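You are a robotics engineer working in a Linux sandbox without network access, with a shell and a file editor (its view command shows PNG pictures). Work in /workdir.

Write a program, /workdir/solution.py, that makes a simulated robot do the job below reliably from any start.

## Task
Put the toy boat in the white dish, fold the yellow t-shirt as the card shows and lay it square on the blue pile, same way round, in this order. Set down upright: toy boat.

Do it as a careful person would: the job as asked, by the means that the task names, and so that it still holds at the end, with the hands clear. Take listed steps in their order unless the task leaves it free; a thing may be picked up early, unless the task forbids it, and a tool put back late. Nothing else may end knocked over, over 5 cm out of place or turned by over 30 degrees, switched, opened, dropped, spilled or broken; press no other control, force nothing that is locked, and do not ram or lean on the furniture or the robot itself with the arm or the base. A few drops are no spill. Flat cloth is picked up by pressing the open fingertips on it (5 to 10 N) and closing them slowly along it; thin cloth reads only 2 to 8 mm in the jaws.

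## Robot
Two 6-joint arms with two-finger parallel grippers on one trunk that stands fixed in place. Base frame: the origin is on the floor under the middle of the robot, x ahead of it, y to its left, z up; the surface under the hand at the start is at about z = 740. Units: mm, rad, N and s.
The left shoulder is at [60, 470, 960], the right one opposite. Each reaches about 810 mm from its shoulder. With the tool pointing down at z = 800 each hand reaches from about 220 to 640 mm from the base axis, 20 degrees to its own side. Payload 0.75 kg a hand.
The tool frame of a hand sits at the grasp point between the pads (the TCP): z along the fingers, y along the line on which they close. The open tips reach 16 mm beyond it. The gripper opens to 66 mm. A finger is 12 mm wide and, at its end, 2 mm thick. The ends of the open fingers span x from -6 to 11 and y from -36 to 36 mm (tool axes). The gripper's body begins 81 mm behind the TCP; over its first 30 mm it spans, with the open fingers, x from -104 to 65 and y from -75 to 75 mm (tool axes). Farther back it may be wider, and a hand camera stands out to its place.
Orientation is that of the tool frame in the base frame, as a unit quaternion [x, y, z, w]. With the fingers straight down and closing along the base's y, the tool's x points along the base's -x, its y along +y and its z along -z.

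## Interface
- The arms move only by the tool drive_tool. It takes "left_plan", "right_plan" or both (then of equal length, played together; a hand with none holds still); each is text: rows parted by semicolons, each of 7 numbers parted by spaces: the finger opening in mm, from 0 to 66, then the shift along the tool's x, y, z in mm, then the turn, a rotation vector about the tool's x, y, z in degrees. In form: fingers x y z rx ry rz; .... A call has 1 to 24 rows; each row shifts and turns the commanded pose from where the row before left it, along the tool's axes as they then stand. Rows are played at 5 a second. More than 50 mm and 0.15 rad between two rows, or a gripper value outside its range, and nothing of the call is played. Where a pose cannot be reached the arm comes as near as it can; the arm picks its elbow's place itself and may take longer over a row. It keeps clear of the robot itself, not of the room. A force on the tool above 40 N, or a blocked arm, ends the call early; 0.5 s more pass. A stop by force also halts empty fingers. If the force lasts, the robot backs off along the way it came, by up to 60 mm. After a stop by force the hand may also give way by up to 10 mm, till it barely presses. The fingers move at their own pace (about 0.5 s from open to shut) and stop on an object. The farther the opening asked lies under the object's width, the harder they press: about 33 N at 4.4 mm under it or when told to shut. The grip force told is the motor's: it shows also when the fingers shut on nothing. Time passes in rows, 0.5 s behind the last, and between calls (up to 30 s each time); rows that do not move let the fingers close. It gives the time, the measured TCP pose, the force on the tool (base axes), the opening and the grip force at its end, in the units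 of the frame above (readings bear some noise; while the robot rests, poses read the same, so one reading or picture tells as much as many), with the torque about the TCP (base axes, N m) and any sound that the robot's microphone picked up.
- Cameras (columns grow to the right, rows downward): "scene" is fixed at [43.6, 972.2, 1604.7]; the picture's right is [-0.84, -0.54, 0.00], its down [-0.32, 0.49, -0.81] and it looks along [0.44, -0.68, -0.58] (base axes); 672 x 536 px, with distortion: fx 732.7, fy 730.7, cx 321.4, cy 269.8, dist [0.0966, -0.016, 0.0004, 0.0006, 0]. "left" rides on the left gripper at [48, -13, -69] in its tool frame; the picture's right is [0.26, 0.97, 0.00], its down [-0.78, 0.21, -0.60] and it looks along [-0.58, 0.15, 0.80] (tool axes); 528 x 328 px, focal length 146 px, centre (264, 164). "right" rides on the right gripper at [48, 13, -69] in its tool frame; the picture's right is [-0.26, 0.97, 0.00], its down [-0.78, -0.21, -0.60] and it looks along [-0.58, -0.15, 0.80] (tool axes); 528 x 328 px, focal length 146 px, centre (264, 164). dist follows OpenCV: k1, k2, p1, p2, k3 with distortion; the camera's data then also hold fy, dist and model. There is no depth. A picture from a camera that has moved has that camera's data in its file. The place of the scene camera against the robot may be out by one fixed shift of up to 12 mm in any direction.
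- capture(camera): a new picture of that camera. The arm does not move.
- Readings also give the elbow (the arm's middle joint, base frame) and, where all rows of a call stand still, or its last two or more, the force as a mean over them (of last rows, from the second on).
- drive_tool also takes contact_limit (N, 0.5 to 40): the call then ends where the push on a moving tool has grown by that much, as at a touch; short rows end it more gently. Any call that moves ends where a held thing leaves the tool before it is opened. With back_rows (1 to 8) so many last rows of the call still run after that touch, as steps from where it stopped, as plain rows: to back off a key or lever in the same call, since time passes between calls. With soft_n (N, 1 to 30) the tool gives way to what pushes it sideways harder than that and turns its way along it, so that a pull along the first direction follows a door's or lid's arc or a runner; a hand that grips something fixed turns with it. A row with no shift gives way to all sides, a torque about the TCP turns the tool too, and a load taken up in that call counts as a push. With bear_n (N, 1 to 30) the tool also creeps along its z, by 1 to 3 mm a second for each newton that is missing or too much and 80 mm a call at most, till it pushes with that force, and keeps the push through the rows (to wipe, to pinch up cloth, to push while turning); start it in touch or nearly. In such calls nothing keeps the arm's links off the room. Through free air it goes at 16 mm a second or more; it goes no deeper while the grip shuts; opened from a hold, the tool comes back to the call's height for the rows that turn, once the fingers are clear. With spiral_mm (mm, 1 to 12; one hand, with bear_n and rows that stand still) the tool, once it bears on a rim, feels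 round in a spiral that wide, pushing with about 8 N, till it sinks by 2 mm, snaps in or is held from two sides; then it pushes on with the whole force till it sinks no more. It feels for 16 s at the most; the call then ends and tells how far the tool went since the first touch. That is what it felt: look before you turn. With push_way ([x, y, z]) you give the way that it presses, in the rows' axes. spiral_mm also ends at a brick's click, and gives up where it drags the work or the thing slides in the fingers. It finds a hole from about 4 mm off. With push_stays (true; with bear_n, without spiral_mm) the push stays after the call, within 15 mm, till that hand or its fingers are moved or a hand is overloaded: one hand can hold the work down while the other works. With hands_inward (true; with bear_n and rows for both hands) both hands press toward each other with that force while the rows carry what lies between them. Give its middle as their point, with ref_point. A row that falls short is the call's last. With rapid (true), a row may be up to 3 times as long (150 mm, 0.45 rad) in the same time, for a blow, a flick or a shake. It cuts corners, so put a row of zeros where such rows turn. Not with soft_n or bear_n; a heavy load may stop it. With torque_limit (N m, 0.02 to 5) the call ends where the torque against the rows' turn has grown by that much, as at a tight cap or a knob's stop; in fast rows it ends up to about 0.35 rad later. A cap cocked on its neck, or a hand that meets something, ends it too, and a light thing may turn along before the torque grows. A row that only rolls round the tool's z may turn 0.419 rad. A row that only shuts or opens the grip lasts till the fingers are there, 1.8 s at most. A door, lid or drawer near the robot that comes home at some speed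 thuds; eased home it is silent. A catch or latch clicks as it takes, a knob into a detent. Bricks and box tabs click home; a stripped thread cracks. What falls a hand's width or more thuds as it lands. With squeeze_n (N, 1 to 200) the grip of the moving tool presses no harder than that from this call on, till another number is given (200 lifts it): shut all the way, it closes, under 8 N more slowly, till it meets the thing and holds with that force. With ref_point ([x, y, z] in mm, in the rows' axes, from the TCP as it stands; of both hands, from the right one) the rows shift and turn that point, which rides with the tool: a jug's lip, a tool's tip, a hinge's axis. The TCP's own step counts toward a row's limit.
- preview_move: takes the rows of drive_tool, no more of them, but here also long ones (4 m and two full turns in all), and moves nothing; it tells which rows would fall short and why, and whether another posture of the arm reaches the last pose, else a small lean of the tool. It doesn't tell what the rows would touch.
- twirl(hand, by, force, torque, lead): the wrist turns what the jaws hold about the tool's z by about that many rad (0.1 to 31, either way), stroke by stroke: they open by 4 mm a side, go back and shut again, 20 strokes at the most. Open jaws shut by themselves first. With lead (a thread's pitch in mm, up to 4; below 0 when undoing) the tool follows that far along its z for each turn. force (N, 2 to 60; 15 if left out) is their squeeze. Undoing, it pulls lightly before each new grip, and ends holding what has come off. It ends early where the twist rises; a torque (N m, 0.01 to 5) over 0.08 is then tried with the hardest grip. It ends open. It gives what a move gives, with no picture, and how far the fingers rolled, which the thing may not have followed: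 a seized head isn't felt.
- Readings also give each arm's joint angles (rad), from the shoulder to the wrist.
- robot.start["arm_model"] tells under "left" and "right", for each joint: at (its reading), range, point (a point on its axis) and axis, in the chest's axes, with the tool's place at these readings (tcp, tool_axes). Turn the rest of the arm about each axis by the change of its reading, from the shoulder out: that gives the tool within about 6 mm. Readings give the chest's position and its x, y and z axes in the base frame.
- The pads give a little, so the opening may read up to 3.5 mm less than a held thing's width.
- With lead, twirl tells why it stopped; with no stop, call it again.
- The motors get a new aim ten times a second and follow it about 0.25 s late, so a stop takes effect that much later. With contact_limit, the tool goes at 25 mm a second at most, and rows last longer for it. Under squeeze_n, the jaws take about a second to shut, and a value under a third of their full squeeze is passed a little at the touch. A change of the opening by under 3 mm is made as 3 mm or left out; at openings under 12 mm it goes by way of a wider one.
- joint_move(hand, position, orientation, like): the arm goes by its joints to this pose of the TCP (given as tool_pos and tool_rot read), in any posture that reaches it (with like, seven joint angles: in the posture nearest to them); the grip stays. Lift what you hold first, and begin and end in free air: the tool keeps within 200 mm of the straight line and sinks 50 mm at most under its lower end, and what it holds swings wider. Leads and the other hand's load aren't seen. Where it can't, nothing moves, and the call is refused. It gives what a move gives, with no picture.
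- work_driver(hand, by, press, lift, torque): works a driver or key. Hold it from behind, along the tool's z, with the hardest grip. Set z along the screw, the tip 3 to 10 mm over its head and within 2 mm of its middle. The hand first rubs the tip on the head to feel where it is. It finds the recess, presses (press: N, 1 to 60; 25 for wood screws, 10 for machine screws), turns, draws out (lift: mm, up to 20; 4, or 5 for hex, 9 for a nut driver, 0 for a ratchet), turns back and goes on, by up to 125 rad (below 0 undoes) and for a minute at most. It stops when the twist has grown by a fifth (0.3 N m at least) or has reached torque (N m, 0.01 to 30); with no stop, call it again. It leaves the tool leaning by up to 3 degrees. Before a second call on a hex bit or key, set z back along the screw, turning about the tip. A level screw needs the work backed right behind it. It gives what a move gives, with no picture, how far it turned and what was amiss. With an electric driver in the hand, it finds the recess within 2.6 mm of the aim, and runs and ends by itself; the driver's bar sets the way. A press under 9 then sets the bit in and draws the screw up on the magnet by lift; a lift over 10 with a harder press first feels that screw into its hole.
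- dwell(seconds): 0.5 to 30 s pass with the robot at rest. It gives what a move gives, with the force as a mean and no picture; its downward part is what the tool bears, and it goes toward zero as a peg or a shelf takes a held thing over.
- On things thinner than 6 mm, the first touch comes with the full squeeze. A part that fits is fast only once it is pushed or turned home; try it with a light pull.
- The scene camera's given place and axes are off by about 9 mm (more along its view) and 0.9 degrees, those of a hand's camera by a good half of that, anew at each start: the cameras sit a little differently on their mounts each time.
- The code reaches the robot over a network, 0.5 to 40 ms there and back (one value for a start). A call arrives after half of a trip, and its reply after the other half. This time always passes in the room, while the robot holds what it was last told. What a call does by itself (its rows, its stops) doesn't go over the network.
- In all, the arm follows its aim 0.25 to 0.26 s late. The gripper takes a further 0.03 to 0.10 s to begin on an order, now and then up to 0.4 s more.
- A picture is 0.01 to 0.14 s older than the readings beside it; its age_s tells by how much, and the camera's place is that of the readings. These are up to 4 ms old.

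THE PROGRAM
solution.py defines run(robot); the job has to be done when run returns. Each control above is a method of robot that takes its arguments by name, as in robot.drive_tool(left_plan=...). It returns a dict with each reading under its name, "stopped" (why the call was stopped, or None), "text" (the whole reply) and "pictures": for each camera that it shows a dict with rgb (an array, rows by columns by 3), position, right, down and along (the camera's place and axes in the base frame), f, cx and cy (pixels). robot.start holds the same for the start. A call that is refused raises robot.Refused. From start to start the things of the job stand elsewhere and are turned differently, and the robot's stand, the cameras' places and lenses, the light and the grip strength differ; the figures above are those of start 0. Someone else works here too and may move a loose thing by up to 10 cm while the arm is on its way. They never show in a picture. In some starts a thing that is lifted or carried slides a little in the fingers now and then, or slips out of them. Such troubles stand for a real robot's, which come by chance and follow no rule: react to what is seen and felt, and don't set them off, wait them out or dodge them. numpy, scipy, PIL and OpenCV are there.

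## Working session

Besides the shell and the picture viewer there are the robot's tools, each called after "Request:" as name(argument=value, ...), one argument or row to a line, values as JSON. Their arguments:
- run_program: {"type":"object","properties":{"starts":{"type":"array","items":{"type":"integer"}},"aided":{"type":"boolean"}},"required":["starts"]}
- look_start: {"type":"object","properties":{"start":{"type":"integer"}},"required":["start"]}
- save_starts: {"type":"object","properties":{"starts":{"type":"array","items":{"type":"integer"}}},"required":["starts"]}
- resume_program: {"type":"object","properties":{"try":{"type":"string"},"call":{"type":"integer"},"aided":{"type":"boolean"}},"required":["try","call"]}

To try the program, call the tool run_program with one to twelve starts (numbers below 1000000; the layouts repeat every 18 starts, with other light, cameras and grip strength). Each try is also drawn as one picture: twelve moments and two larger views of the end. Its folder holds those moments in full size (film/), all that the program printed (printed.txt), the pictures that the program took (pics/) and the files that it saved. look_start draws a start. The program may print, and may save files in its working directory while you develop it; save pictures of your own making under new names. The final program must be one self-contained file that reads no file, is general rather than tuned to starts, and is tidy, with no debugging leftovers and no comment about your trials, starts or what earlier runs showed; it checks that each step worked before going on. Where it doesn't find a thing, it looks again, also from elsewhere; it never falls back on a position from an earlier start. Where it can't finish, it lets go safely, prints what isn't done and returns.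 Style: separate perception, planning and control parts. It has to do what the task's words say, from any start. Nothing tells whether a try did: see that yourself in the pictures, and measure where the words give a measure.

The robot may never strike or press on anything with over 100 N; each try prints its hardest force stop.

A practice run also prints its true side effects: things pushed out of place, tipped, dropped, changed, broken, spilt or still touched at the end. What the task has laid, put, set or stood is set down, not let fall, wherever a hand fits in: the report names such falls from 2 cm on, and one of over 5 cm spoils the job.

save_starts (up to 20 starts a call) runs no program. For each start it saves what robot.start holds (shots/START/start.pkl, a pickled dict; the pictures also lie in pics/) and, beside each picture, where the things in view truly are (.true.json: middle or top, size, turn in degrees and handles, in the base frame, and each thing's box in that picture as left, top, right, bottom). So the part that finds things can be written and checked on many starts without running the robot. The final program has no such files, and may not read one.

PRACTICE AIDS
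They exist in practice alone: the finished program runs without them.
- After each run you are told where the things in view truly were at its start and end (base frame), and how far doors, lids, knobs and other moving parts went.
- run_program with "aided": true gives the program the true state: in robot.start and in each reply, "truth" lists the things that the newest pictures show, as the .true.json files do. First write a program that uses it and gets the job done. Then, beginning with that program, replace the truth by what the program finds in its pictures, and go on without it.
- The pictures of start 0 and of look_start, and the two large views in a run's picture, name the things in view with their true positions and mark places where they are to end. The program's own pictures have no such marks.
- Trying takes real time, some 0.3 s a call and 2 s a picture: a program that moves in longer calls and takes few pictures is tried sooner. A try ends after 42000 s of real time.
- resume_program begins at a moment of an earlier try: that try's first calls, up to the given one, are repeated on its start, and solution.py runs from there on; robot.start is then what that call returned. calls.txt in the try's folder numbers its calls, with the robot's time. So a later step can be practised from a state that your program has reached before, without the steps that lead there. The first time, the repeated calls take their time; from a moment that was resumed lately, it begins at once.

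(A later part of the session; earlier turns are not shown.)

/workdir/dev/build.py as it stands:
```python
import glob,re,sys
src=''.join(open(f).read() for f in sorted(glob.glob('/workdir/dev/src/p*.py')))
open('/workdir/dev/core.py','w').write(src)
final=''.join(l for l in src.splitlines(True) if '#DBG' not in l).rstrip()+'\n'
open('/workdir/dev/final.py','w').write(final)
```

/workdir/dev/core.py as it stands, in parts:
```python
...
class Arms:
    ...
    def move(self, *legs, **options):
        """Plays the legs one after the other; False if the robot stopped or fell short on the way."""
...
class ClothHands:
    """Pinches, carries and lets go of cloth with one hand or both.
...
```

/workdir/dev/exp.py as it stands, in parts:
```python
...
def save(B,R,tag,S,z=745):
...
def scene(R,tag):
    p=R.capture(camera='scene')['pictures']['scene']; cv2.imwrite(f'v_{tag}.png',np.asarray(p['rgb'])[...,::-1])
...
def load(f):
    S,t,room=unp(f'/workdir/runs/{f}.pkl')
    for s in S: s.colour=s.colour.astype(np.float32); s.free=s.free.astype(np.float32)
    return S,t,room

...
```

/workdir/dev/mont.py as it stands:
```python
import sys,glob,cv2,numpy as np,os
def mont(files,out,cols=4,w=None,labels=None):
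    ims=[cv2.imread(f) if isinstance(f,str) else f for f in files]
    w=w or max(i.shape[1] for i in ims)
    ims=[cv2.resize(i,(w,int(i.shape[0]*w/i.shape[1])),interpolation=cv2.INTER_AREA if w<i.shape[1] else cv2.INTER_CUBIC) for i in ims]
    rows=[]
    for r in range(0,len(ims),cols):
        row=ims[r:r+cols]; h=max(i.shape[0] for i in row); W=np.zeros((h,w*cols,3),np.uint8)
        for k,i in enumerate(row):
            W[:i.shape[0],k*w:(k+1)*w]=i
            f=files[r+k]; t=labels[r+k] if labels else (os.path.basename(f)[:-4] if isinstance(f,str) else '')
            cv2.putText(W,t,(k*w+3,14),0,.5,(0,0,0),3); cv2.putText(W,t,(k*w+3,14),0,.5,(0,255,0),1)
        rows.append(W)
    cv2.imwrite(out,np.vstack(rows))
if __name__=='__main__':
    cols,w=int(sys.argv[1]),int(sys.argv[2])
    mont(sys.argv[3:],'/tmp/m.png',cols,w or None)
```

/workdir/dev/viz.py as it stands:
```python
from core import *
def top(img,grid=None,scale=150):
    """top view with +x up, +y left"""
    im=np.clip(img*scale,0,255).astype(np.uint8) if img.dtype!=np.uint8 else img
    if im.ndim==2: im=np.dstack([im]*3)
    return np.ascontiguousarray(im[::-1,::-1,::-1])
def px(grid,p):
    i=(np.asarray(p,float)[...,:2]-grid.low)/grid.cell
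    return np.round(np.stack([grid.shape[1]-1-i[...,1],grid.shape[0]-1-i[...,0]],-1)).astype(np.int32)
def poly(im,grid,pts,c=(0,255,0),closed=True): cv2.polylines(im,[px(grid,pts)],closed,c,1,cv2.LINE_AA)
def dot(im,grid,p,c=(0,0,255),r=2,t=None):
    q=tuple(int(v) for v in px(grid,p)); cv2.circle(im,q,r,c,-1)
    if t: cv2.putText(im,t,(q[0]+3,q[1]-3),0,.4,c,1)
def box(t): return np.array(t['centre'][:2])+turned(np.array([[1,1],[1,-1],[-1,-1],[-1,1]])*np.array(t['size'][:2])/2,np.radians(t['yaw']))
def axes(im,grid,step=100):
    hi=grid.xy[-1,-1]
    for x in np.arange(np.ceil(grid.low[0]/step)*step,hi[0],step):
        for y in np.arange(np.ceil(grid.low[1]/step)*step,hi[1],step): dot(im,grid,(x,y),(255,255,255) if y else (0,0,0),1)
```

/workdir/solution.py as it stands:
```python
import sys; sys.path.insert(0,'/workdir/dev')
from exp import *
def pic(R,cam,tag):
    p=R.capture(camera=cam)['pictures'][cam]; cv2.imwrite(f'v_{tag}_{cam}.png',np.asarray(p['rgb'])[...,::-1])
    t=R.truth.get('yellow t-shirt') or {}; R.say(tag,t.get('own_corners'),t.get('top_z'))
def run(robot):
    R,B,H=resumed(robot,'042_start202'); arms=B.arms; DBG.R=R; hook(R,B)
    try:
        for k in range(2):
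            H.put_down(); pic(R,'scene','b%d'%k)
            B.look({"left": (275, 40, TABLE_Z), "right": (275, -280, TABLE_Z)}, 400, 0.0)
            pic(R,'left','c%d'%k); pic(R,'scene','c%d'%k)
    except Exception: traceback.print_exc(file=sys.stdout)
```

View /workdir/runs/044_start202/film.png

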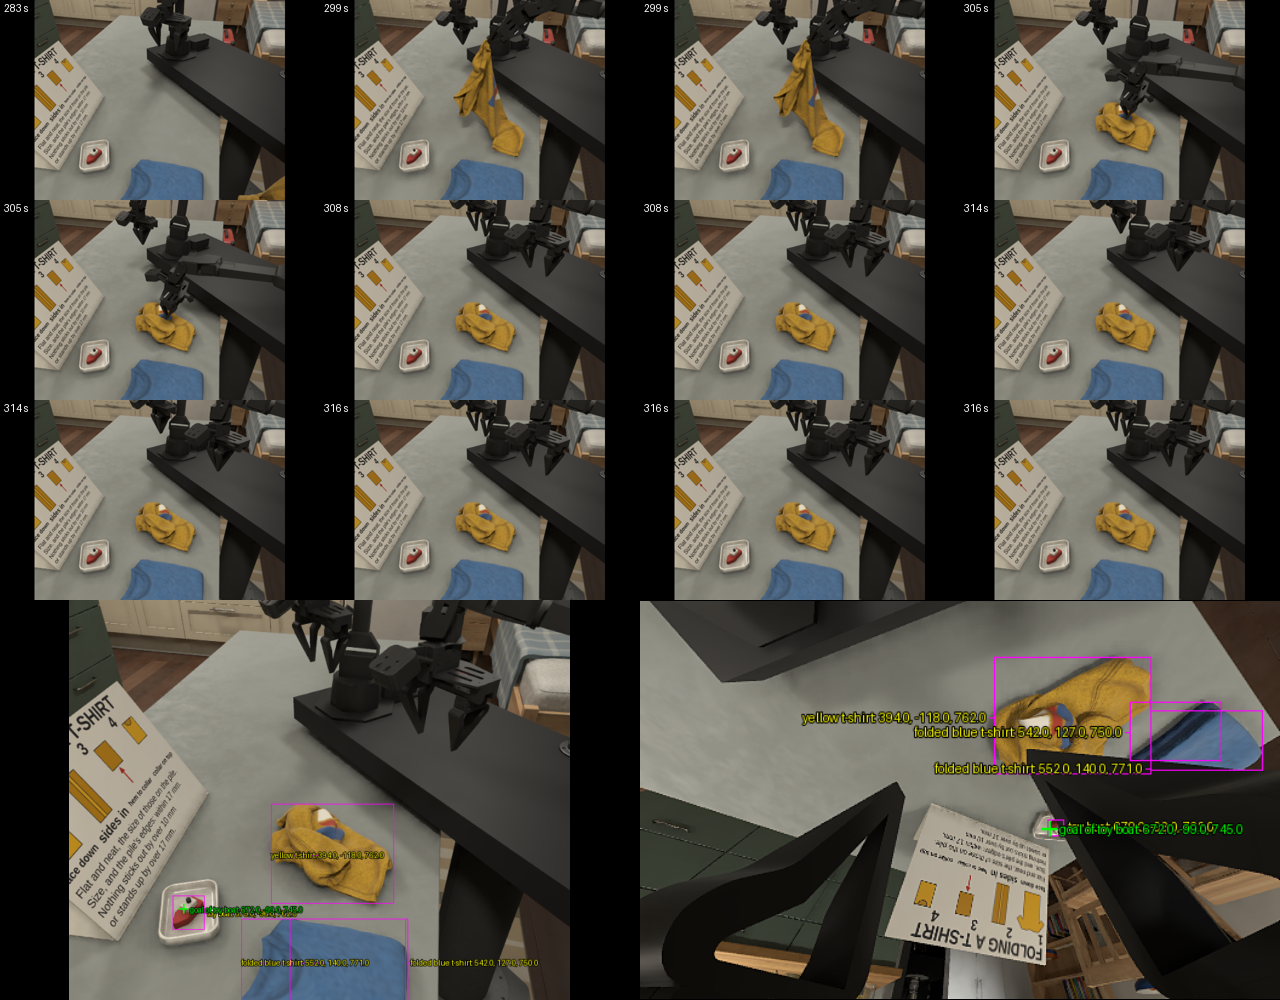

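```bash
cd /workdir/dev; sed -n 1,34p src/p00_head.py; (timeout 500 python3 t14.py 1 2>&1 | tail -8) ; cat t86.py | head -60
```

```text
"""Put the toy boat in the dish, then fold the yellow t-shirt and lay it on the blue pile.

Parts: geometry and kinematics, control, perception, planning, and the job's steps.
Lengths are in mm, angles in rad, positions in the robot's base frame.
"""
import itertools
from collections import namedtuple

import cv2
import numpy as np
from scipy import ndimage
from scipy.optimize import least_squares
from scipy.spatial import cKDTree
from scipy.spatial.transform import Rotation

class DBG: pass  #DBG
HANDS = ("left", "right")
TABLE_Z = 740.0
PILE_TOP = TABLE_Z + 42
UP = np.array([0.0, 0.0, 1.0])


class Trouble(Exception):
    """A step of the job could not be done."""


class Mishap(Trouble):
    """Something did not go as a step expected; things have to be looked at afresh."""


class OutOfReach(Mishap):
    """A planned move leads where an arm cannot go."""


fold held {'left': 3.0, 'right': 3.0}

17 [ 233.1 -230.5] 32 t 154 held 49 near 15 3.9 <module> turn_over take_foldMishap("the fingers catch only the fold's outer layer")', 3.0, 0, array([371.6, -83.2, 740. ]), array([0. , 0. , 6.7]), -73, 21) ('right', 3.0, 0, array([ 425.7, -177.1,  740. ]), array([-0. ,  0. ,  6.7]), 107, 41) 
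fold held {'left': 3.0, 'right': 3.0}

14 [ 236.8 -245.1] 32 t 142 held 47 near 22 3.6 <module> turn_over take_foldMishap("the fingers catch only the fold's outer layer")', 3.0, 0, array([375.8, -97.4, 740. ]), array([0. , 0. , 6.7]), -73, 21) ('right', 3.0, 0, array([ 429.6, -192.8,  740. ]), array([ 0. , -0. ,  6.7]), 107, 41) 
fold held {'left': 3.0, 'right': 3.0}

from mock import *
rng=np.random.default_rng(int(sys.argv[1]) if len(sys.argv)>1 else 0)
for s,room in {n%18:r for n,r in sorted(pickle.load(open('rooms2.pkl','rb')).items())}.items():
    if len(sys.argv)>2 and str(s) not in sys.argv[2:]: continue
    R,B,C=bench(room); o=io.StringIO(); err=''; t0=time.time(); DBG.variant=s%3; DBG.lift_first=s%2; DBG.R=R; R.truth={}
    low={}; mv=B.arms.move
    def mv2(*a,**k):
        n=len(R.trace); r=mv(*a,**k); st=[f.name for f in traceback.extract_stack()[1:-1]]; key='.'.join(st[-3:])
        for p in R.trace[n:]:
            for h in HANDS:
                if headroom(p[h],B.room)<9 and 'push' not in key: low[key+h[0]]=min(low.get(key+h[0],99),round(headroom(p[h],B.room)))
        return r
    B.arms.move=mv2; ps=C._press_and_shut
    def p2(poses,op,firm,sp):
        ps(poses,op,firm,sp)
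        for h in poses:
            if not firm and rng.random()<0.5: B.arms.opening[h]=0.5
    C._press_and_shut=p2
    with contextlib.redirect_stdout(o):
        try:
            S=Spreader(B,C); f=S.flat
            hf=Frame(np.array([720.,-150])+rng.normal(0,15,2),np.pi+rng.normal(0,0.2))
            S.lay_flat(plan_hem_grasps(fake(hf.world(SHIRT_FOOTPRINT)),room,hf,True)) if takeable(room,plan_hem_grasps(fake(hf.world(SHIRT_FOOTPRINT)),room,hf,True)) else print('nolay again')
            f=Frame(f.centre+rng.normal(0,8,2)+(14,-15),f.yaw+rng.normal(0.04,0.03))
            F=Folder(B,C,f)
            def look(outline):
                F.view(90); F.view(340)
                F.cloth=fake(F.frame.world(SHIRT_FOOTPRINT if outline is not STRIP_OUTLINE else [(0,93),(430,73),(430,-70),(0,-93),(100,-115),(150,-93)][:4]))
            F.look=look; F.sides(); F.trim(); C0=core.Cloth; core.Cloth=lambda *a: fake(F.frame.world([(0,93),(375,73),(375,-70),(0,-93)])); col=F.hem(); core.Cloth=C0; f=F.frame
            box=Box(f.world((112,0)),f.yaw,V(222,182)); c=fake(box.corners()); c.shots=[]; C0=core.Cloth; core.Cloth=lambda *a: c
            pk=F.package(); core.Cloth=C0
            K=Stacker(B,C); K.find_pile=lambda covered=0: K.view(B.room.pile); K.turn_over(col,*pk); K.view(B.room.pile); R.no=s; DBG.close=(np.pi,np.pi/2)[s%2]; DBG.wide=26; DBG.neaten=lambda *a:0; DBG.ahead=0.3; it=iter([25,-25,0,0,0]); K.inspect=lambda: (K.view(B.room.pile),(fake(B.room.pile.world([(112,50),(85,93),(-110,93),(-110,-93),(85,-93),(112,-50)])),B.room.pile.world((95,next(it)))))[1]; core.worst_flaw=lambda *a:(1,''); K.neaten()
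            d=B.room.pile.local(K.home.centre)[1] if K.home else 0
            p=B.room.pile; core.yellow_mask=lambda *a,it=iter([CLOTH.fill(p.corners())]): next(it,np.zeros(CLOTH.shape,bool))
            pp=K.push_pile; ds=[]; K.push_pile=lambda pl:(pp(pl),ds.append(round(K.home.local(pl.centre)[1]))); K.clear(); K.return_pile(); B.withdraw()
            err=' off %.0f %s q5 %.2f'%(d,ds,max(abs(inverse(h,p[h])[5]) for p in R.trace for h in HANDS))+''.join(l for l in o.getvalue().splitlines() if 'again' in l or l.startswith('drawn'))
        except Exception as e: err=' '.join(l.split(', in ')[-1] for l in traceback.format_exc().splitlines() if ', in ' in l)+repr(e)+o.getvalue()[-700:]+str([(h,tip_of(p),p.R[:,2],yaw_of(p.R),inverse(h,p)) for h,p in B.arms.goal.items()])+str(hand_gap(*B.arms.goal.values()))
    print(s,f.centre,round(np.degrees(f.yaw)),'t %.0f held %.0f near %.0f'%(R.t,R.held,min([hand_gap(*p.values()) for p in R.trace]+[999])),err,low)
```

```bash
cd /workdir/dev; cat >> mock.py <<'E'
core.BOTH_FLAPS=3.5
_rs=np.random.default_rng(3)
def _snagged(s,hand):
    for grip in (OPEN,SHUT): s.arms.move(Leg(grips={hand:grip},rows=3))
    return _rs.random()<0.5
ClothHands.snagged=_snagged
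E
sed -e 's/pk=F.package(); core.Cloth=C0/pk=F.package(); core.Cloth=C0; C.put_down()/' -e 's/K.neaten()$/K.neaten(); C.put_down()/' -e 's/F.look=look; F.sides();/F.look=look; B.look({"left": (505, 40, TABLE_Z), "right": (505, -280, TABLE_Z)}, 400, 0.0); C.put_down(); F.sides(); F.view(340); C.put_down();/' t86.py > t92.py; (timeout 560 python3 t92.py 1 0 1 2 3 4 5 6 7 8 > /tmp/o1 2>&1 &) ; timeout 560 python3 t92.py 1 9 10 11 12 13 14 15 16 17 > /tmp/o2 2>&1; sleep 15; cut -c1-420 /tmp/o1 /tmp/o2
```

```text
0 [ 230.7 -232. ] 31 t 441 held 196 near 15  off 130 [-172, 0] q5 2.29drawn 11.999999999999993 {'left': 0.0, 'right': 0.0} ends [109.4  66.2] [130.1 -65.9] {'pinch.p2._press_and_shutl': -1, 'take_fold.pinch.releasel': 8}
1 [ 232.4 -239.8] 34 t 409 held 192 near 15  off 46 [-92, 0] q5 2.51drawn 0.0 {'left': 0.0, 'right': 0.0} ends [119.   64.9] [119.5 -67.4] {'pinch.p2._press_and_shutl': 8}
2 [ 231.1 -231.6] 29 t 414 held 188 near 15  off 22 [-64, 0] q5 2.31drawn 0.0 {'left': 0.0, 'right': 0.0} ends [108.5  66.1] [129.8 -59.7] {'pinch.p2._press_and_shutl': 0}
3 [ 223.4 -256. ] 34 t 434 held 199 near 9  off 0 [-50, 0] q5 2.55drawn 0.0 {'left': 0.0, 'right': 0.0} ends [105.6  72.2] [124.4 -60.7]Trying again: a move would make the hands meet {'pinch.p2._press_and_shutl': 8}
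4 [ 199.9 -248.3] 29 t 438 held 183 near 7  off 0 [] q5 2.49WRIST againdrawn 48.00000000000002 {'left': np.float64(55.48547343111045), 'right': np.float64(54.844866137048086)} ends [117.5  65.1] [107.6 -65. ] {'sides.turn_in.carryl': 5, 'sides.turn_in.releasel': 5, 'pinch.p2._press_and_shutl': 3}
5 [ 230.6 -240.8] 35 t 405 held 157 near 15  off 70 [-120, 0] q5 2.27drawn 0.0 {'left': 0.0, 'right': 0.0} ends [118.7  65.7] [119.6 -66.6] {'pinch.p2._press_and_shutl': 8}
6 [ 231.1 -239.7] 31 t 432 held 177 near 16  off 0 [-26, 0] q5 2.46drawn 0.0 {'left': 0.0, 'right': 0.0} ends [95.7 70.9] [125.  -62.9] {'pinch.p2._press_and_shutl': 7}
7 [ 229.2 -234.8] 29 t 455 held 222 near 14  off 110 [-160, 0] q5 2.36drawn 0.0 {'left': 0.0, 'right': 0.0} ends [109.2  66.7] [126.3 -62.1] {}
8 [ 226.7 -220.6] 30 t 425 held 186 near 16  off 170 [-216, 0] q5 2.36drawn 0.0 {'left': 0.0, 'right': 0.0} ends [108.6  64.6] [118.1 -67.5] {}
9 [ 230.7 -232. ] 31 t 443 held 196 near 15  off 90 [-136, 0] q5 2.59drawn 11.999999999999993 {'left': 0.0, 'right': 0.0} ends [109.4  66.2] [130.1 -65.9] {}
10 [ 232.4 -239.8] 34 t 409 held 192 near 15  off 94 [-136, 0] q5 2.40drawn 0.0 {'left': 0.0, 'right': 0.0} ends [119.   64.9] [119.5 -67.4] {'pinch.p2._press_and_shutl': 8}
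11 [ 226.9 -229.1] 32 t 418 held 191 near 14  off 78 [-124, 0] q5 2.46drawn 0.0 {'left': 0.0, 'right': 0.0} ends [103.7  66.6] [125.6 -62. ] {}
12 [ 223.3 -231.5] 33 t 433 held 195 near 14  off 0 [-46, 0] q5 2.37drawn 0.0 {'left': 0.0, 'right': 0.0} ends [95.3 70.9] [125.9 -62.2] {'lay_flat.releaser': 8}
13 [ 232.4 -236.3] 31 t 443 held 195 near 5  off 38 [-84, 0] q5 2.57drawn 0.0 {'left': 0.0, 'right': 0.0} ends [110.   65.2] [118.1 -67.3] {}
15 [ 268.2 -345.2] 26 t 50 held 28 near 62 <module> sides turn_in pinch _pinch_posesMishap('the cloth is out of reach')504
best_frame [ 242. -318.] 31.0 27.936199740829665
best_frame [ 242. -312.] 34.0 28.43694326442124
best_frame [ 600. -100.] 0.0 71.36782091113761
  shut 1.5 ('left', 3.0, 0, array([293.8, -58.2, 740. ]), array([ 0. , -0. ,  3.4]), -130, 0) ('right', 3.0, 0, array([ 321. , -340.7,  740. ]), array([-0. , -0. ,  3.4]), -40, 0) 
  shut 2.3 ('left', 3.0, 0, array([302.3, -65.3, 740. ]), array([0. , 0. , 2.2]), -101, 0) FIRM
strip Frame(centre=array([ 268.2, -345.2]), yaw=np.float64(0.45470531361787275)) [ 10. 105.] 4 -5
  shut 1.5 ('right', 3.0, 0, array([ 288., -104.,  740.]), array([-0. ,  0. ,  3.4]), 26, 0) ('left', 3.0, 0, array([571.3, -29.4, 740. ]), array([ 0. , -0. ,  3.4]), -49, 45) 
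[('left', array([571.4, -29.4, 813.4]), array([ 0.5, -0.5, -0.7]), np.float64(-0.8542916253778745), array([ 0.8,  1. ,  0.9,  0.2,  0.4, -0.2])), ('right', array([ 288. , -104. ,  813.4]), array([-0., -0., -1.]), np.float64(0.45470531361787403), array([1. , 0.5, 1.7, 0. , 1. , 0.6]))]79.39403546510836 {'pinch.p2._press_and_shutl': 8}
16 [ 209.  -215.4] 27 t 406 held 130 near 14  off 82 [-124, 0] q5 2.29drawn 0.0 {'left': 0.0, 'right': 0.0} ends [96.1 71.1] [117.9 -66.2] {}
17 [ 225.  -226.3] 33 t 431 held 170 near 15  off 122 [-164, 0] q5 2.42drawn 0.0 {'left': 0.0, 'right': 0.0} ends [94.7 71.3] [118.5 -67. ] {}
14 [ 235.1 -241.3] 31 t 410 held 172 near 14  off 0 [] q5 2.25drawn 23.99999999999997 {'left': 0.0, 'right': 0.0} ends [112.7  69.7] [126.4 -61.5] {'lay_flat.carryl': 9, 'lay_flat.releasel': 9, 'pinch.p2._press_and_shutl': -2, 'pinch.p2._press_and_shutr': 3, 'take_hem.pinch.releasel': 7, 'pinch._pinch_poses.carryl': -2, 'p2._press_and_shut.travell': -2, '_press_and_shut.travel._hopl': -2, 'hem.carryl': 0}
```

```bash
cd /workdir/dev; python3 build.py; python3 lint.py; cp final.py ../solution.py; cp final.py final_045.py; rm -rf src_045; cp -r src src_045; grep -n "DBG\|print(" ../solution.py; python3 -c "
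import ast;ast.parse(open('/workdir/solution.py').read())"; wc ../solution.py
```

```text
undefined top u
longest 135 over120 42 over130 5
1770:            print("The dish has been moved.")
1802:                print("Trying again:", mishap)
2108:                print("Looking at the shirt again:", mishap)
2419:                print("Trying again:", mishap)
2450:            print("Folding the shirt again:", flaw)
2467:        print("Done.")
2469:        print(f"Not done: {undone} ({trouble}).")
  2470  13920 119979 ../solution.py
```

Request:
run_program(
  starts=[230,231,232,233,234,235,236,237,238,239,240,241],
)

```text
start 230: the program ran to its end; ended at 672 s after 496 calls; force stops 0; side effects: none; picture: runs/045_start230/film.png
truly, at the start (base frame, mm): toy boat middle [501.0, -267.0, 757.0], turned -68.0 degrees; white dish top [614.0, 88.0, 745.0], turned -115.0 degrees; yellow t-shirt middle [378.0, -110.0, 768.0], its own corners (two of the hem, then the upper outer ends) [[317.0, -84.0, 742.0], [335.0, -175.0, 742.0], [362.0, -205.0, 741.0], [344.0, -23.0, 741.0]], the middle of its top edge [474.0, -142.0, 742.0], 20% lying open; folded blue t-shirt middle [392.0, 160.0, 771.0], turned -91.0 degrees; folded blue t-shirt middle [391.0, 150.0, 750.0], turned -93.0 degrees; white dish middle [614.0, 88.0, 751.0], turned -115.0 degrees
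truly, at the end (base frame, mm): toy boat middle [624.0, 117.0, 762.0], turned -33.0 degrees; white dish top [626.0, 116.0, 745.0], turned -118.0 degrees; yellow t-shirt middle [356.0, 167.0, 793.0], its own corners (two of the hem, then the upper outer ends) [[455.0, 205.0, 788.0], [425.0, 145.0, 789.0], [378.0, 151.0, 792.0], [389.0, 188.0, 798.0]], the middle of its top edge [477.0, 171.0, 783.0], 30% lying open; folded blue t-shirt middle [379.0, 171.0, 771.0], turned -82.0 degrees; folded blue t-shirt middle [390.0, 151.0, 750.0], turned -93.0 degrees
Folding the shirt again: it is not the size of the others
Done.

start 231: the program ran to its end; ended at 333 s after 254 calls; force stops 0; side effects: none; picture: runs/045_start231/film.png
truly, at the start (base frame, mm): toy boat middle [367.0, -94.0, 757.0], turned -129.0 degrees; white dish top [612.0, 208.0, 745.0], turned -81.0 degrees; yellow t-shirt middle [364.0, 86.0, 768.0], its own corners (two of the hem, then the upper outer ends) [[310.0, 124.0, 742.0], [308.0, 32.0, 742.0], [328.0, -4.0, 741.0], [350.0, 178.0, 741.0]], the middle of its top edge [451.0, 34.0, 742.0], 20% lying open; folded blue t-shirt middle [357.0, 343.0, 771.0], turned -103.0 degrees; folded blue t-shirt middle [353.0, 333.0, 750.0], turned -106.0 degrees; white dish middle [612.0, 208.0, 751.0], turned -81.0 degrees
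truly, at the end (base frame, mm): toy boat middle [613.0, 207.0, 762.0], turned -26.0 degrees; white dish top [612.0, 208.0, 745.0], turned -81.0 degrees; yellow t-shirt middle [341.0, 345.0, 794.0], its own corners (two of the hem, then the upper outer ends) [[437.0, 366.0, 787.0], [391.0, 283.0, 787.0], [358.0, 353.0, 789.0], [402.0, 354.0, 793.0]], the middle of its top edge [469.0, 319.0, 782.0], 30% lying open; folded blue t-shirt middle [357.0, 338.0, 750.0], turned -102.0 degrees; white dish middle [612.0, 208.0, 751.0], turned -81.0 degrees
Done.

start 232: the program ran to its end; ended at 727 s after 547 calls; force stops 0; side effects: none; picture: runs/045_start232/film.png
truly, at the start (base frame, mm): toy boat middle [470.0, -204.0, 757.0], turned 123.0 degrees; white dish top [562.0, 176.0, 745.0], turned -74.0 degrees; yellow t-shirt middle [422.0, 36.0, 768.0], its own corners (two of the hem, then the upper outer ends) [[369.0, 74.0, 742.0], [366.0, -17.0, 742.0], [386.0, -53.0, 741.0], [409.0, 129.0, 741.0]], the middle of its top edge [509.0, -17.0, 742.0], 21% lying open; folded blue t-shirt middle [345.0, 276.0, 771.0], turned -83.0 degrees; folded blue t-shirt middle [347.0, 271.0, 750.0], turned -86.0 degrees; white dish middle [562.0, 176.0, 751.0], turned -74.0 degrees
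truly, at the end (base frame, mm): toy boat middle [549.0, 220.0, 762.0], turned -43.0 degrees; white dish top [543.0, 220.0, 745.0], turned -75.0 degrees; yellow t-shirt middle [321.0, 280.0, 792.0], its own corners (two of the hem, then the upper outer ends) [[390.0, 382.0, 756.0], [381.0, 214.0, 788.0], [346.0, 274.0, 793.0], [335.0, 346.0, 793.0]], the middle of its top edge [451.0, 295.0, 783.0], 34% lying open; white dish middle [543.0, 220.0, 751.0], turned -75.0 degrees
The dish has been moved.
Folding the shirt again: it is not the size of the others
Done.

start 233: the program ran to its end; ended at 720 s after 530 calls; force stops 0; side effects: none; picture: runs/045_start233/film.png
truly, at the start (base frame, mm): toy boat middle [469.0, -184.0, 757.0], turned -18.0 degrees; white dish top [590.0, 237.0, 745.0], turned -61.0 degrees; yellow t-shirt middle [440.0, 32.0, 768.0], its own corners (two of the hem, then the upper outer ends) [[375.0, 28.0, 742.0], [430.0, -45.0, 742.0], [468.0, -61.0, 741.0], [372.0, 95.0, 741.0]], the middle of its top edge [541.0, 45.0, 742.0], 21% lying open; folded blue t-shirt middle [352.0, 302.0, 771.0], turned -83.0 degrees; folded blue t-shirt middle [354.0, 299.0, 750.0], turned -85.0 degrees; white dish middle [590.0, 237.0, 751.0], turned -61.0 degrees
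truly, at the end (base frame, mm): toy boat middle [587.0, 239.0, 762.0], turned -25.0 degrees; white dish top [590.0, 237.0, 745.0], turned -61.0 degrees; yellow t-shirt middle [338.0, 295.0, 794.0], its own corners (two of the hem, then the upper outer ends) [[429.0, 364.0, 786.0], [418.0, 284.0, 790.0], [328.0, 231.0, 795.0], [391.0, 337.0, 794.0]], the middle of its top edge [455.0, 315.0, 784.0], 29% lying open; folded blue t-shirt middle [356.0, 301.0, 771.0], turned -81.0 degrees; folded blue t-shirt middle [359.0, 308.0, 750.0], turned -81.0 degrees; white dish middle [590.0, 237.0, 751.0], turned -61.0 degrees
Folding the shirt again: it doesn't lie square on the pile
Done.

start 234: the program ran to its end; ended at 400 s after 303 calls; force stops 0; side effects: none; picture: runs/045_start234/film.png
truly, at the start (base frame, mm): toy boat middle [544.0, -12.0, 757.0], turned -153.0 degrees; white dish top [562.0, 216.0, 745.0], turned -91.0 degrees; yellow t-shirt middle [347.0, -11.0, 768.0], its own corners (two of the hem, then the upper outer ends) [[291.0, 22.0, 742.0], [296.0, -70.0, 742.0], [319.0, -104.0, 741.0], [326.0, 79.0, 741.0]], the middle of its top edge [439.0, -57.0, 742.0], 21% lying open; folded blue t-shirt middle [356.0, 272.0, 771.0], turned -77.0 degrees; folded blue t-shirt middle [358.0, 270.0, 750.0], turned -80.0 degrees; white dish middle [562.0, 216.0, 751.0], turned -91.0 degrees
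truly, at the end (base frame, mm): toy boat middle [569.0, 213.0, 762.0], turned 152.0 degrees; white dish top [562.0, 216.0, 745.0], turned -91.0 degrees; yellow t-shirt middle [354.0, 269.0, 794.0], its own corners (two of the hem, then the upper outer ends) [[423.0, 328.0, 789.0], [437.0, 247.0, 785.0], [415.0, 228.0, 798.0], [404.0, 267.0, 799.0]], the middle of its top edge [473.0, 305.0, 782.0], 28% lying open; folded blue t-shirt middle [361.0, 270.0, 771.0], turned -75.0 degrees; folded blue t-shirt middle [363.0, 274.0, 750.0], turned -76.0 degrees; white dish middle [562.0, 216.0, 751.0], turned -91.0 degrees
Done.

start 235: the program ran to its end; ended at 361 s after 278 calls; force stops 0; side effects: none; picture: runs/045_start235/film.png
truly, at the start (base frame, mm): toy boat middle [510.0, -177.0, 757.0], turned 30.0 degrees; white dish top [571.0, 226.0, 745.0], turned -113.0 degrees; yellow t-shirt middle [418.0, -13.0, 768.0], its own corners (two of the hem, then the upper outer ends) [[352.0, -5.0, 742.0], [395.0, -86.0, 742.0], [429.0, -108.0, 741.0], [361.0, 62.0, 741.0]], the middle of its top edge [519.0, -16.0, 742.0], 20% lying open; folded blue t-shirt middle [343.0, 288.0, 771.0], turned -94.0 degrees; folded blue t-shirt middle [342.0, 276.0, 750.0], turned -96.0 degrees; white dish middle [571.0, 226.0, 751.0], turned -113.0 degrees
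truly, at the end (base frame, mm): toy boat middle [575.0, 226.0, 762.0], turned -26.0 degrees; white dish top [571.0, 226.0, 745.0], turned -113.0 degrees; yellow t-shirt middle [323.0, 284.0, 794.0], its own corners (two of the hem, then the upper outer ends) [[423.0, 348.0, 786.0], [402.0, 236.0, 789.0], [341.0, 247.0, 792.0], [361.0, 305.0, 790.0]], the middle of its top edge [435.0, 280.0, 783.0], 27% lying open; folded blue t-shirt middle [341.0, 288.0, 771.0], turned -91.0 degrees; folded blue t-shirt middle [342.0, 285.0, 750.0], turned -92.0 degrees; white dish middle [571.0, 226.0, 751.0], turned -113.0 degrees
Done.

start 236: the program ran to its end; ended at 381 s after 289 calls; force stops 0; side effects: none; picture: runs/045_start236/film.png
truly, at the start (base frame, mm): toy boat middle [470.0, -258.0, 757.0], turned 90.0 degrees; white dish top [627.0, 130.0, 745.0], turned -109.0 degrees; yellow t-shirt middle [367.0, -85.0, 768.0], its own corners (two of the hem, then the upper outer ends) [[309.0, -55.0, 742.0], [319.0, -146.0, 742.0], [343.0, -179.0, 741.0], [341.0, 5.0, 741.0]], the middle of its top edge [461.0, -126.0, 742.0], 20% lying open; folded blue t-shirt middle [360.0, 198.0, 771.0], turned -80.0 degrees; folded blue t-shirt middle [362.0, 196.0, 750.0], turned -82.0 degrees
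truly, at the end (base frame, mm): toy boat middle [634.0, 129.0, 762.0], turned -31.0 degrees; white dish top [627.0, 130.0, 745.0], turned -109.0 degrees; yellow t-shirt middle [345.0, 196.0, 794.0], its own corners (two of the hem, then the upper outer ends) [[428.0, 253.0, 790.0], [425.0, 187.0, 789.0], [393.0, 191.0, 795.0], [378.0, 248.0, 799.0]], the middle of its top edge [456.0, 238.0, 783.0], 27% lying open; folded blue t-shirt middle [357.0, 198.0, 771.0], turned -78.0 degrees; folded blue t-shirt middle [359.0, 203.0, 750.0], turned -79.0 degrees
Done.

start 237: the program ran to its end; ended at 757 s after 559 calls; force stops 0; side effects: none; picture: runs/045_start237/film.png
truly, at the start (base frame, mm): toy boat middle [537.0, -186.0, 757.0], turned 161.0 degrees; white dish top [529.0, 99.0, 745.0], turned -86.0 degrees; yellow t-shirt middle [341.0, -30.0, 768.0], its own corners (two of the hem, then the upper outer ends) [[278.0, -13.0, 742.0], [308.0, -100.0, 742.0], [338.0, -127.0, 741.0], [296.0, 52.0, 741.0]], the middle of its top edge [441.0, -49.0, 742.0], 20% lying open; folded blue t-shirt middle [320.0, 261.0, 771.0], turned -92.0 degrees; folded blue t-shirt middle [318.0, 251.0, 750.0], turned -94.0 degrees; white dish middle [529.0, 99.0, 751.0], turned -86.0 degrees
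truly, at the end (base frame, mm): toy boat middle [539.0, 127.0, 762.0], turned 144.0 degrees; white dish top [538.0, 127.0, 745.0], turned -83.0 degrees; yellow t-shirt middle [303.0, 266.0, 793.0], its own corners (two of the hem, then the upper outer ends) [[373.0, 305.0, 783.0], [349.0, 218.0, 787.0], [344.0, 205.0, 796.0], [386.0, 241.0, 787.0]], the middle of its top edge [419.0, 236.0, 783.0], 31% lying open; folded blue t-shirt middle [318.0, 264.0, 771.0], turned -97.0 degrees; folded blue t-shirt middle [320.0, 257.0, 750.0], turned -98.0 degrees; white dish middle [538.0, 127.0, 751.0], turned -83.0 degrees
Folding the shirt again: its collar doesn't show in the middle
Done.

start 238: the program ran to its end; ended at 396 s after 291 calls; force stops 0; side effects: none; picture: runs/045_start238/film.png
truly, at the start (base frame, mm): toy boat middle [478.0, -294.0, 757.0], turned 48.0 degrees; white dish top [644.0, -90.0, 745.0], turned -106.0 degrees; yellow t-shirt middle [288.0, -103.0, 768.0], its own corners (two of the hem, then the upper outer ends) [[265.0, -41.0, 742.0], [211.0, -115.0, 742.0], [207.0, -156.0, 741.0], [329.0, -19.0, 741.0]], the middle of its top edge [329.0, -196.0, 742.0], 21% lying open; folded blue t-shirt middle [547.0, 131.0, 771.0], turned -133.0 degrees; folded blue t-shirt middle [540.0, 125.0, 750.0], turned -136.0 degrees; folding card middle [712.0, -322.0, 872.0], turned -131.0 degrees
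truly, at the end (base frame, mm): toy boat middle [685.0, -100.0, 762.0], turned 30.0 degrees; white dish top [678.0, -101.0, 745.0], turned -113.0 degrees; yellow t-shirt middle [528.0, 152.0, 793.0], its own corners (two of the hem, then the upper outer ends) [[642.0, 128.0, 783.0], [523.0, 66.0, 784.0], [544.0, 129.0, 794.0], [600.0, 191.0, 796.0]], the middle of its top edge [617.0, 65.0, 783.0], 30% lying open; folded blue t-shirt middle [554.0, 142.0, 771.0], turned -135.0 degrees; folded blue t-shirt middle [541.0, 126.0, 750.0], turned -136.0 degrees; folding card middle [712.0, -322.0, 872.0], turned -131.0 degrees
Done.

start 239: the program ran to its end; ended at 360 s after 282 calls; force stops 0; side effects: none; picture: runs/045_start239/film.png
truly, at the start (base frame, mm): toy boat middle [421.0, -201.0, 757.0], turned -129.0 degrees; white dish top [651.0, 177.0, 745.0], turned -124.0 degrees; yellow t-shirt middle [362.0, -39.0, 768.0], its own corners (two of the hem, then the upper outer ends) [[301.0, -14.0, 742.0], [320.0, -104.0, 742.0], [347.0, -134.0, 741.0], [327.0, 48.0, 741.0]], the middle of its top edge [458.0, -70.0, 742.0], 20% lying open; folded blue t-shirt middle [342.0, 315.0, 771.0], turned -92.0 degrees; folded blue t-shirt middle [341.0, 304.0, 750.0], turned -95.0 degrees
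truly, at the end (base frame, mm): toy boat middle [654.0, 177.0, 762.0], turned 153.0 degrees; white dish top [651.0, 177.0, 745.0], turned -124.0 degrees; yellow t-shirt middle [329.0, 311.0, 793.0], its own corners (two of the hem, then the upper outer ends) [[418.0, 368.0, 783.0], [400.0, 260.0, 787.0], [357.0, 314.0, 793.0], [376.0, 296.0, 793.0]], the middle of its top edge [455.0, 320.0, 782.0], 32% lying open
Trying again: the fingers missed the boat
Done.

start 240: the program ran to its end; ended at 319 s after 246 calls; force stops 0; side effects: none; picture: runs/045_start240/film.png
truly, at the start (base frame, mm): toy boat middle [507.0, -210.0, 757.0], turned 146.0 degrees; white dish top [580.0, 152.0, 745.0], turned -73.0 degrees; yellow t-shirt middle [397.0, -60.0, 768.0], its own corners (two of the hem, then the upper outer ends) [[341.0, -26.0, 742.0], [346.0, -118.0, 742.0], [369.0, -152.0, 741.0], [376.0, 31.0, 741.0]], the middle of its top edge [489.0, -105.0, 742.0], 20% lying open; folded blue t-shirt middle [350.0, 206.0, 771.0], turned -94.0 degrees; folded blue t-shirt middle [348.0, 194.0, 750.0], turned -96.0 degrees
truly, at the end (base frame, mm): toy boat middle [582.0, 151.0, 762.0], turned -31.0 degrees; white dish top [580.0, 153.0, 745.0], turned -72.0 degrees; yellow t-shirt middle [347.0, 193.0, 795.0], its own corners (two of the hem, then the upper outer ends) [[446.0, 238.0, 785.0], [414.0, 151.0, 791.0], [361.0, 155.0, 801.0], [410.0, 205.0, 791.0]], the middle of its top edge [465.0, 189.0, 780.0], 28% lying open; folded blue t-shirt middle [350.0, 206.0, 771.0], turned -94.0 degrees; folded blue t-shirt middle [348.0, 194.0, 750.0], turned -96.0 degrees; white dish middle [580.0, 153.0, 751.0], turned -72.0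 degrees
Done.

start 241: the program ran to its end; ended at 1182 s after 857 calls; force stops 0; side effects: none; picture: runs/045_start241/film.png
truly, at the start (base frame, mm): toy boat middle [415.0, -81.0, 757.0], turned -151.0 degrees; white dish top [664.0, 261.0, 745.0], turned -88.0 degrees; yellow t-shirt middle [339.0, 81.0, 768.0], its own corners (two of the hem, then the upper outer ends) [[286.0, 119.0, 742.0], [284.0, 27.0, 742.0], [303.0, -9.0, 741.0], [325.0, 173.0, 741.0]], the middle of its top edge [426.0, 29.0, 742.0], 21% lying open; folded blue t-shirt middle [396.0, 371.0, 771.0], turned -107.0 degrees; folded blue t-shirt middle [391.0, 363.0, 750.0], turned -110.0 degrees; white dish middle [664.0, 261.0, 751.0], turned -88.0 degrees
truly, at the end (base frame, mm): toy boat middle [673.0, 259.0, 762.0], turned 161.0 degrees; white dish top [664.0, 261.0, 745.0], turned -88.0 degrees; yellow t-shirt middle [403.0, 369.0, 793.0], its own corners (two of the hem, then the upper outer ends) [[491.0, 401.0, 785.0], [435.0, 285.0, 783.0], [423.0, 371.0, 791.0], [459.0, 403.0, 792.0]], the middle of its top edge [519.0, 330.0, 767.0], 32% lying open; folded blue t-shirt middle [403.0, 367.0, 771.0], turned -105.0 degrees; folded blue t-shirt middle [404.0, 363.0, 750.0], turned -105.0 degrees; white dish middle [664.0, 261.0, 751.0], turned -88.0 degrees
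Folding the shirt again: it is not the size of the others
Folding the shirt again: its edges are not on the pile's
Done.
```

```bash
cd /workdir/dev; cmp final_045.py ../solution.py && echo same; timeout 570 python3 fin.py end 045; python3 -c "
from PIL import Image; print(Image.open('/tmp/m.png').size)"
```

```text
same
(1656, 1242)
```

View /tmp/m.png

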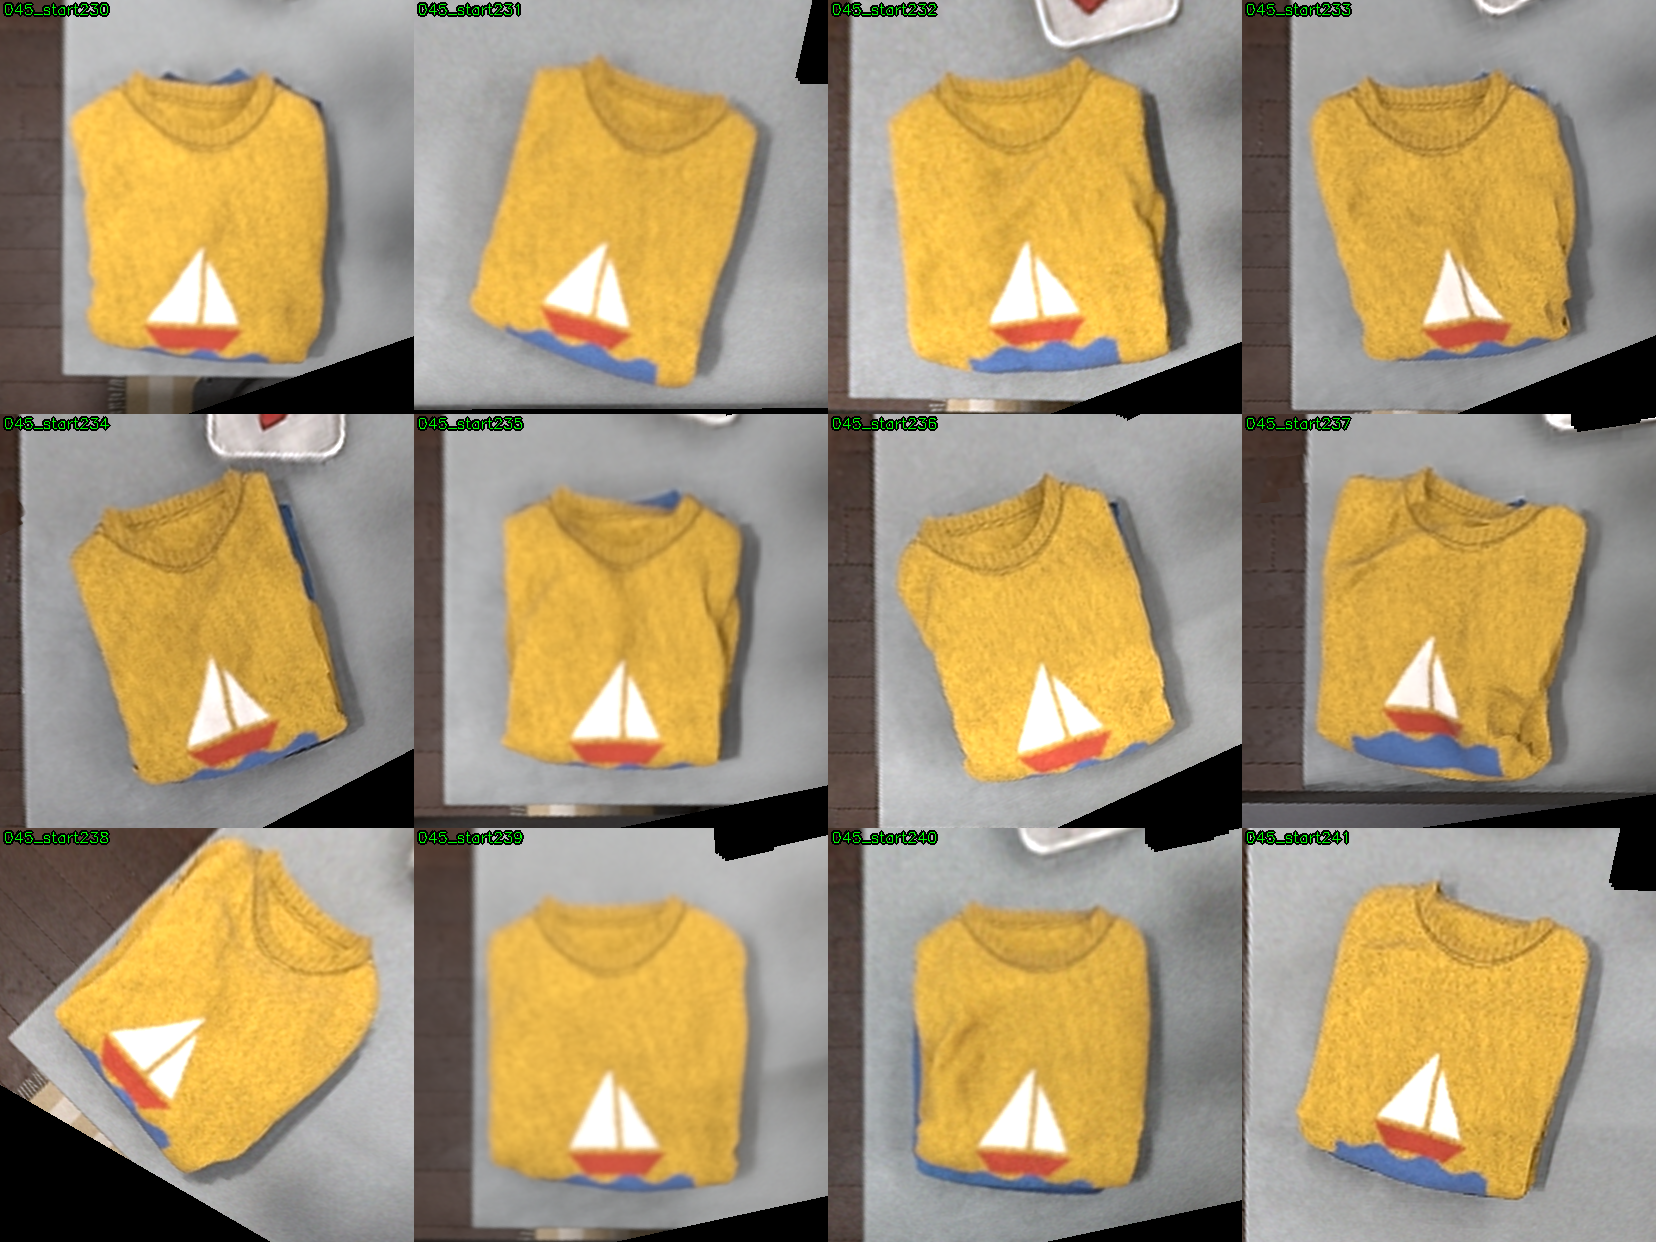

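```bash
cd /workdir/dev; cat fm.py; cat truth_041.txt | head -5
```

```text
from fin import *
np.set_printoptions(precision=0,suppress=True,linewidth=200)
import ast
TR=ast.literal_eval(open('truth_%s.txt'%sys.argv[1]).read())
for d in runs(sys.argv[1]):
    r=Run(d); S=r.shots(r.pile_pairs()[-1]); x,y,a,nx,ny=TR[int(d.split('start')[1])]
    pile=Box(np.array([x,y],float),np.radians(a+90),np.array([229.,189])-(7,9)); room=r.room._replace(pile=pile)
    cl=Cloth(S,room,PILE_TOP+16); c=find_collar(S,pile,PILE_TOP+16); print(d,'true neck',pile.local((nx,ny)),'seen',c is not None and pile.local(c)); worst_flaw(cl,c,pile)
{156:(313,236,-85,417,249),157:(342,283,-94,456,288),158:(388,165,-87,494,187),159:(352,345,-101,447,337),160:(345,268,-83,449,296),161:(347,303,-80,449,343),162:(355,272,-75,462,318),163:(338,289,-92,458,285),164:(368,185,-80,484,216),165:(320,261,-92,420,261),166:(547,131,-133,613,49),167:(342,315,-89,451,316)}
```

```bash
cd /workdir/dev; ls ../runs/045_start232/film | tail -4; python3 - <<'E'
from PIL import Image, ImageDraw
import glob,json,numpy as np,cv2
mid={230:(356,167),231:(341,345),232:(321,280),233:(338,295),234:(354,269),235:(323,284),236:(345,196),237:(303,266),238:(528,152),239:(329,311),240:(347,193),241:(403,369)}
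M=Image.new('RGB',(4*480,3*400))
for k,(s,c) in enumerate(mid.items()):
    d=f'/workdir/runs/045_start{s}'
    fs=sorted(glob.glob(d+'/film/*.png')); 
    if k==0: print(fs)
    f=[x for x in fs if Image.open(x).size==(672,536)]
    f=[x for x in f if 'end' not in x][-1]
    j=json.load(open(sorted(glob.glob(d+'/pics/*scene.json'))[0]))
    p=np.array([c[0]+60,c[1]-10,780.])-j['position']; z=p@j['along']; u=j['cx']+j['f']*(p@j['right'])/z; v=j['cy']+j['f']*(p@j['down'])/z
    im=Image.open(f).convert('RGB').crop((int(u-150),int(v-125),int(u+150),int(v+125))).resize((480,400),Image.LANCZOS)
    ImageDraw.Draw(im).text((4,4),str(s),fill=(0,255,0)); M.paste(im,(k%4*480,k//4*400))
M.save('/tmp/s.png')
E
```

```text
08_418s.png
09_575s.png
10_637s.png
11_727s.png
['/workdir/runs/045_start230/film/00_0s.png', '/workdir/runs/045_start230/film/01_32s.png', '/workdir/runs/045_start230/film/02_65s.png', '/workdir/runs/045_start230/film/03_89s.png', '/workdir/runs/045_start230/film/04_115s.png', '/workdir/runs/045_start230/film/05_146s.png', '/workdir/runs/045_start230/film/06_212s.png', '/workdir/runs/045_start230/film/07_267s.png', '/workdir/runs/045_start230/film/08_335s.png', '/workdir/runs/045_start230/film/09_421s.png', '/workdir/runs/045_start230/film/10_584s.png', '/workdir/runs/045_start230/film/11_672s.png']Traceback (most recent call last):
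  File "<stdin>", line 10, in <module>
IndexError: list index out of range
```

```bash
cd /workdir/dev; cat > truth_045.txt <<'E'
{230:(379,171,-82,477,171),231:(357,342,-101,469,319),232:(345,276,-83,451,295),233:(356,301,-81,455,315),234:(361,270,-75,473,305),235:(341,288,-91,435,280),236:(357,198,-78,456,238),237:(318,264,-97,419,236),238:(554,142,-135,617,65),239:(342,315,-92,455,320),240:(350,206,-94,465,189),241:(403,367,-105,519,330)}
E
timeout 500 python3 fm.py 045; python3 - <<'E'
from PIL import Image, ImageDraw
import glob,json,numpy as np,cv2
mid={230:(356,167),231:(341,345),232:(321,280),233:(338,295),234:(354,269),235:(323,284),236:(345,196),237:(303,266),238:(528,152),239:(329,311),240:(347,193),241:(403,369)}
M=Image.new('RGB',(4*480,3*400))
for k,(s,c) in enumerate(mid.items()):
    d=f'/workdir/runs/045_start{s}'
    f=sorted(glob.glob(d+'/film/*.png'))[-1]
    jf=sorted(glob.glob(d+'/pics/*scene.json'))[-1]; j=json.load(open(jf))
    if k==0: print(Image.open(f).size,jf)
    p=np.array([c[0]+60,c[1]-10,780.])-j['position']; z=p@j['along']; u=j['cx']+j['f']*(p@j['right'])/z; v=j['cy']+j['f']*(p@j['down'])/z
    im=Image.open(f).convert('RGB').crop((int(u-150),int(v-125),int(u+150),int(v+125))).resize((480,400),Image.LANCZOS)
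    ImageDraw.Draw(im).text((4,4),str(s),fill=(0,255,0)); M.paste(im,(k%4*480,k//4*400))
M.save('/tmp/s.png')
E
```

```text
045_start230 true neck [ 97. -14.] seen [ 68. -26.]
  size [-5.  4.] edges [ -2. -25.   4.  18.] sides -9.854829 11.317639 neck [ 88. -15.] [21. 99. 63. 54. 94.]
045_start231 true neck [114.  -1.] seen [ 89. -74.]
  size [ 1. -7.] edges [-66. -12.  59.  13.] sides -72.32659 60.87815 neck [100.  -4.] [ 27. 265.  48.  31.  46.]
045_start232 true neck [108.   6.] seen [79.  9.]
  size [11. 17.] edges [ 14. -11.   3.  22.] sides -3.1938162 15.8808155 neck [92.  5.] [68. 90.  9. 45. 14.]
045_start233 true neck [100.  -2.] seen [85. -2.]
  size [-9.  0.] edges [ -2. -12.   2.   3.] sides -11.29919 4.086878 neck [89. -3.] [34. 48. 16. 38.  2.]
045_start234 true neck [117.   5.] seen [91. 11.]
  size [-10. -19.] edges [  1.  -8. -20.  -2.] sides -28.199512 3.2148495 neck [91. -4.] [75. 81. 34. 36.  2.]
045_start235 true neck [94. -6.] seen [76. -2.]
  size [-16.  -9.] edges [ -9. -25.  -1.   9.] sides -13.41246 2.0896437 neck [90.  5.] [ 65. 102.  22.  42.   9.]
045_start236 true neck [105.  19.] seen [80. 12.]
  size [ -8. -15.] edges [ -8. -11.  -8.   2.] sides -18.894098 1.7254423 neck [85.  2.] [58. 46. 72. 61. 47.]
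045_start237 true neck [104. -15.] seen [ 84. -10.]
  size [1. 5.] edges [  1. -15.   4.  16.] sides -7.4391 6.037801 neck [97. -8.] [21. 64.  3. 72. 33.]
045_start238 true neck [ 99. -10.] seen [ 82. -18.]
  size [-0.  3.] edges [-15. -17.  18.  17.] sides -18.657207 18.990725 neck [97. -2.] [11. 76.  2. 29.  7.]
045_start239 true neck [113.   9.] seen [98.  6.]
  size [-9. 10.] edges [ 1. -8.  8. -1.] sides -2.2797856 9.92539 neck [99.  8.] [38. 40. 15. 20. 40.]
045_start240 true neck [116.  -9.] seen [104. -13.]
  size [-16. -10.] edges [-16.   1.   6. -17.] sides -24.044703 7.814841 neck [91. -7.] [63. 69. 39. 40.  6.]
045_start241 true neck [122.  -6.] seen [104.   3.]
  size [-8. 12.] edges [14. -2. -2. -6.] sides -5.193108 17.270212 neck [99. -2.] [48. 69. 19. 72. 22.]
(640, 400) /workdir/runs/045_start230/pics/000_scene.json
```

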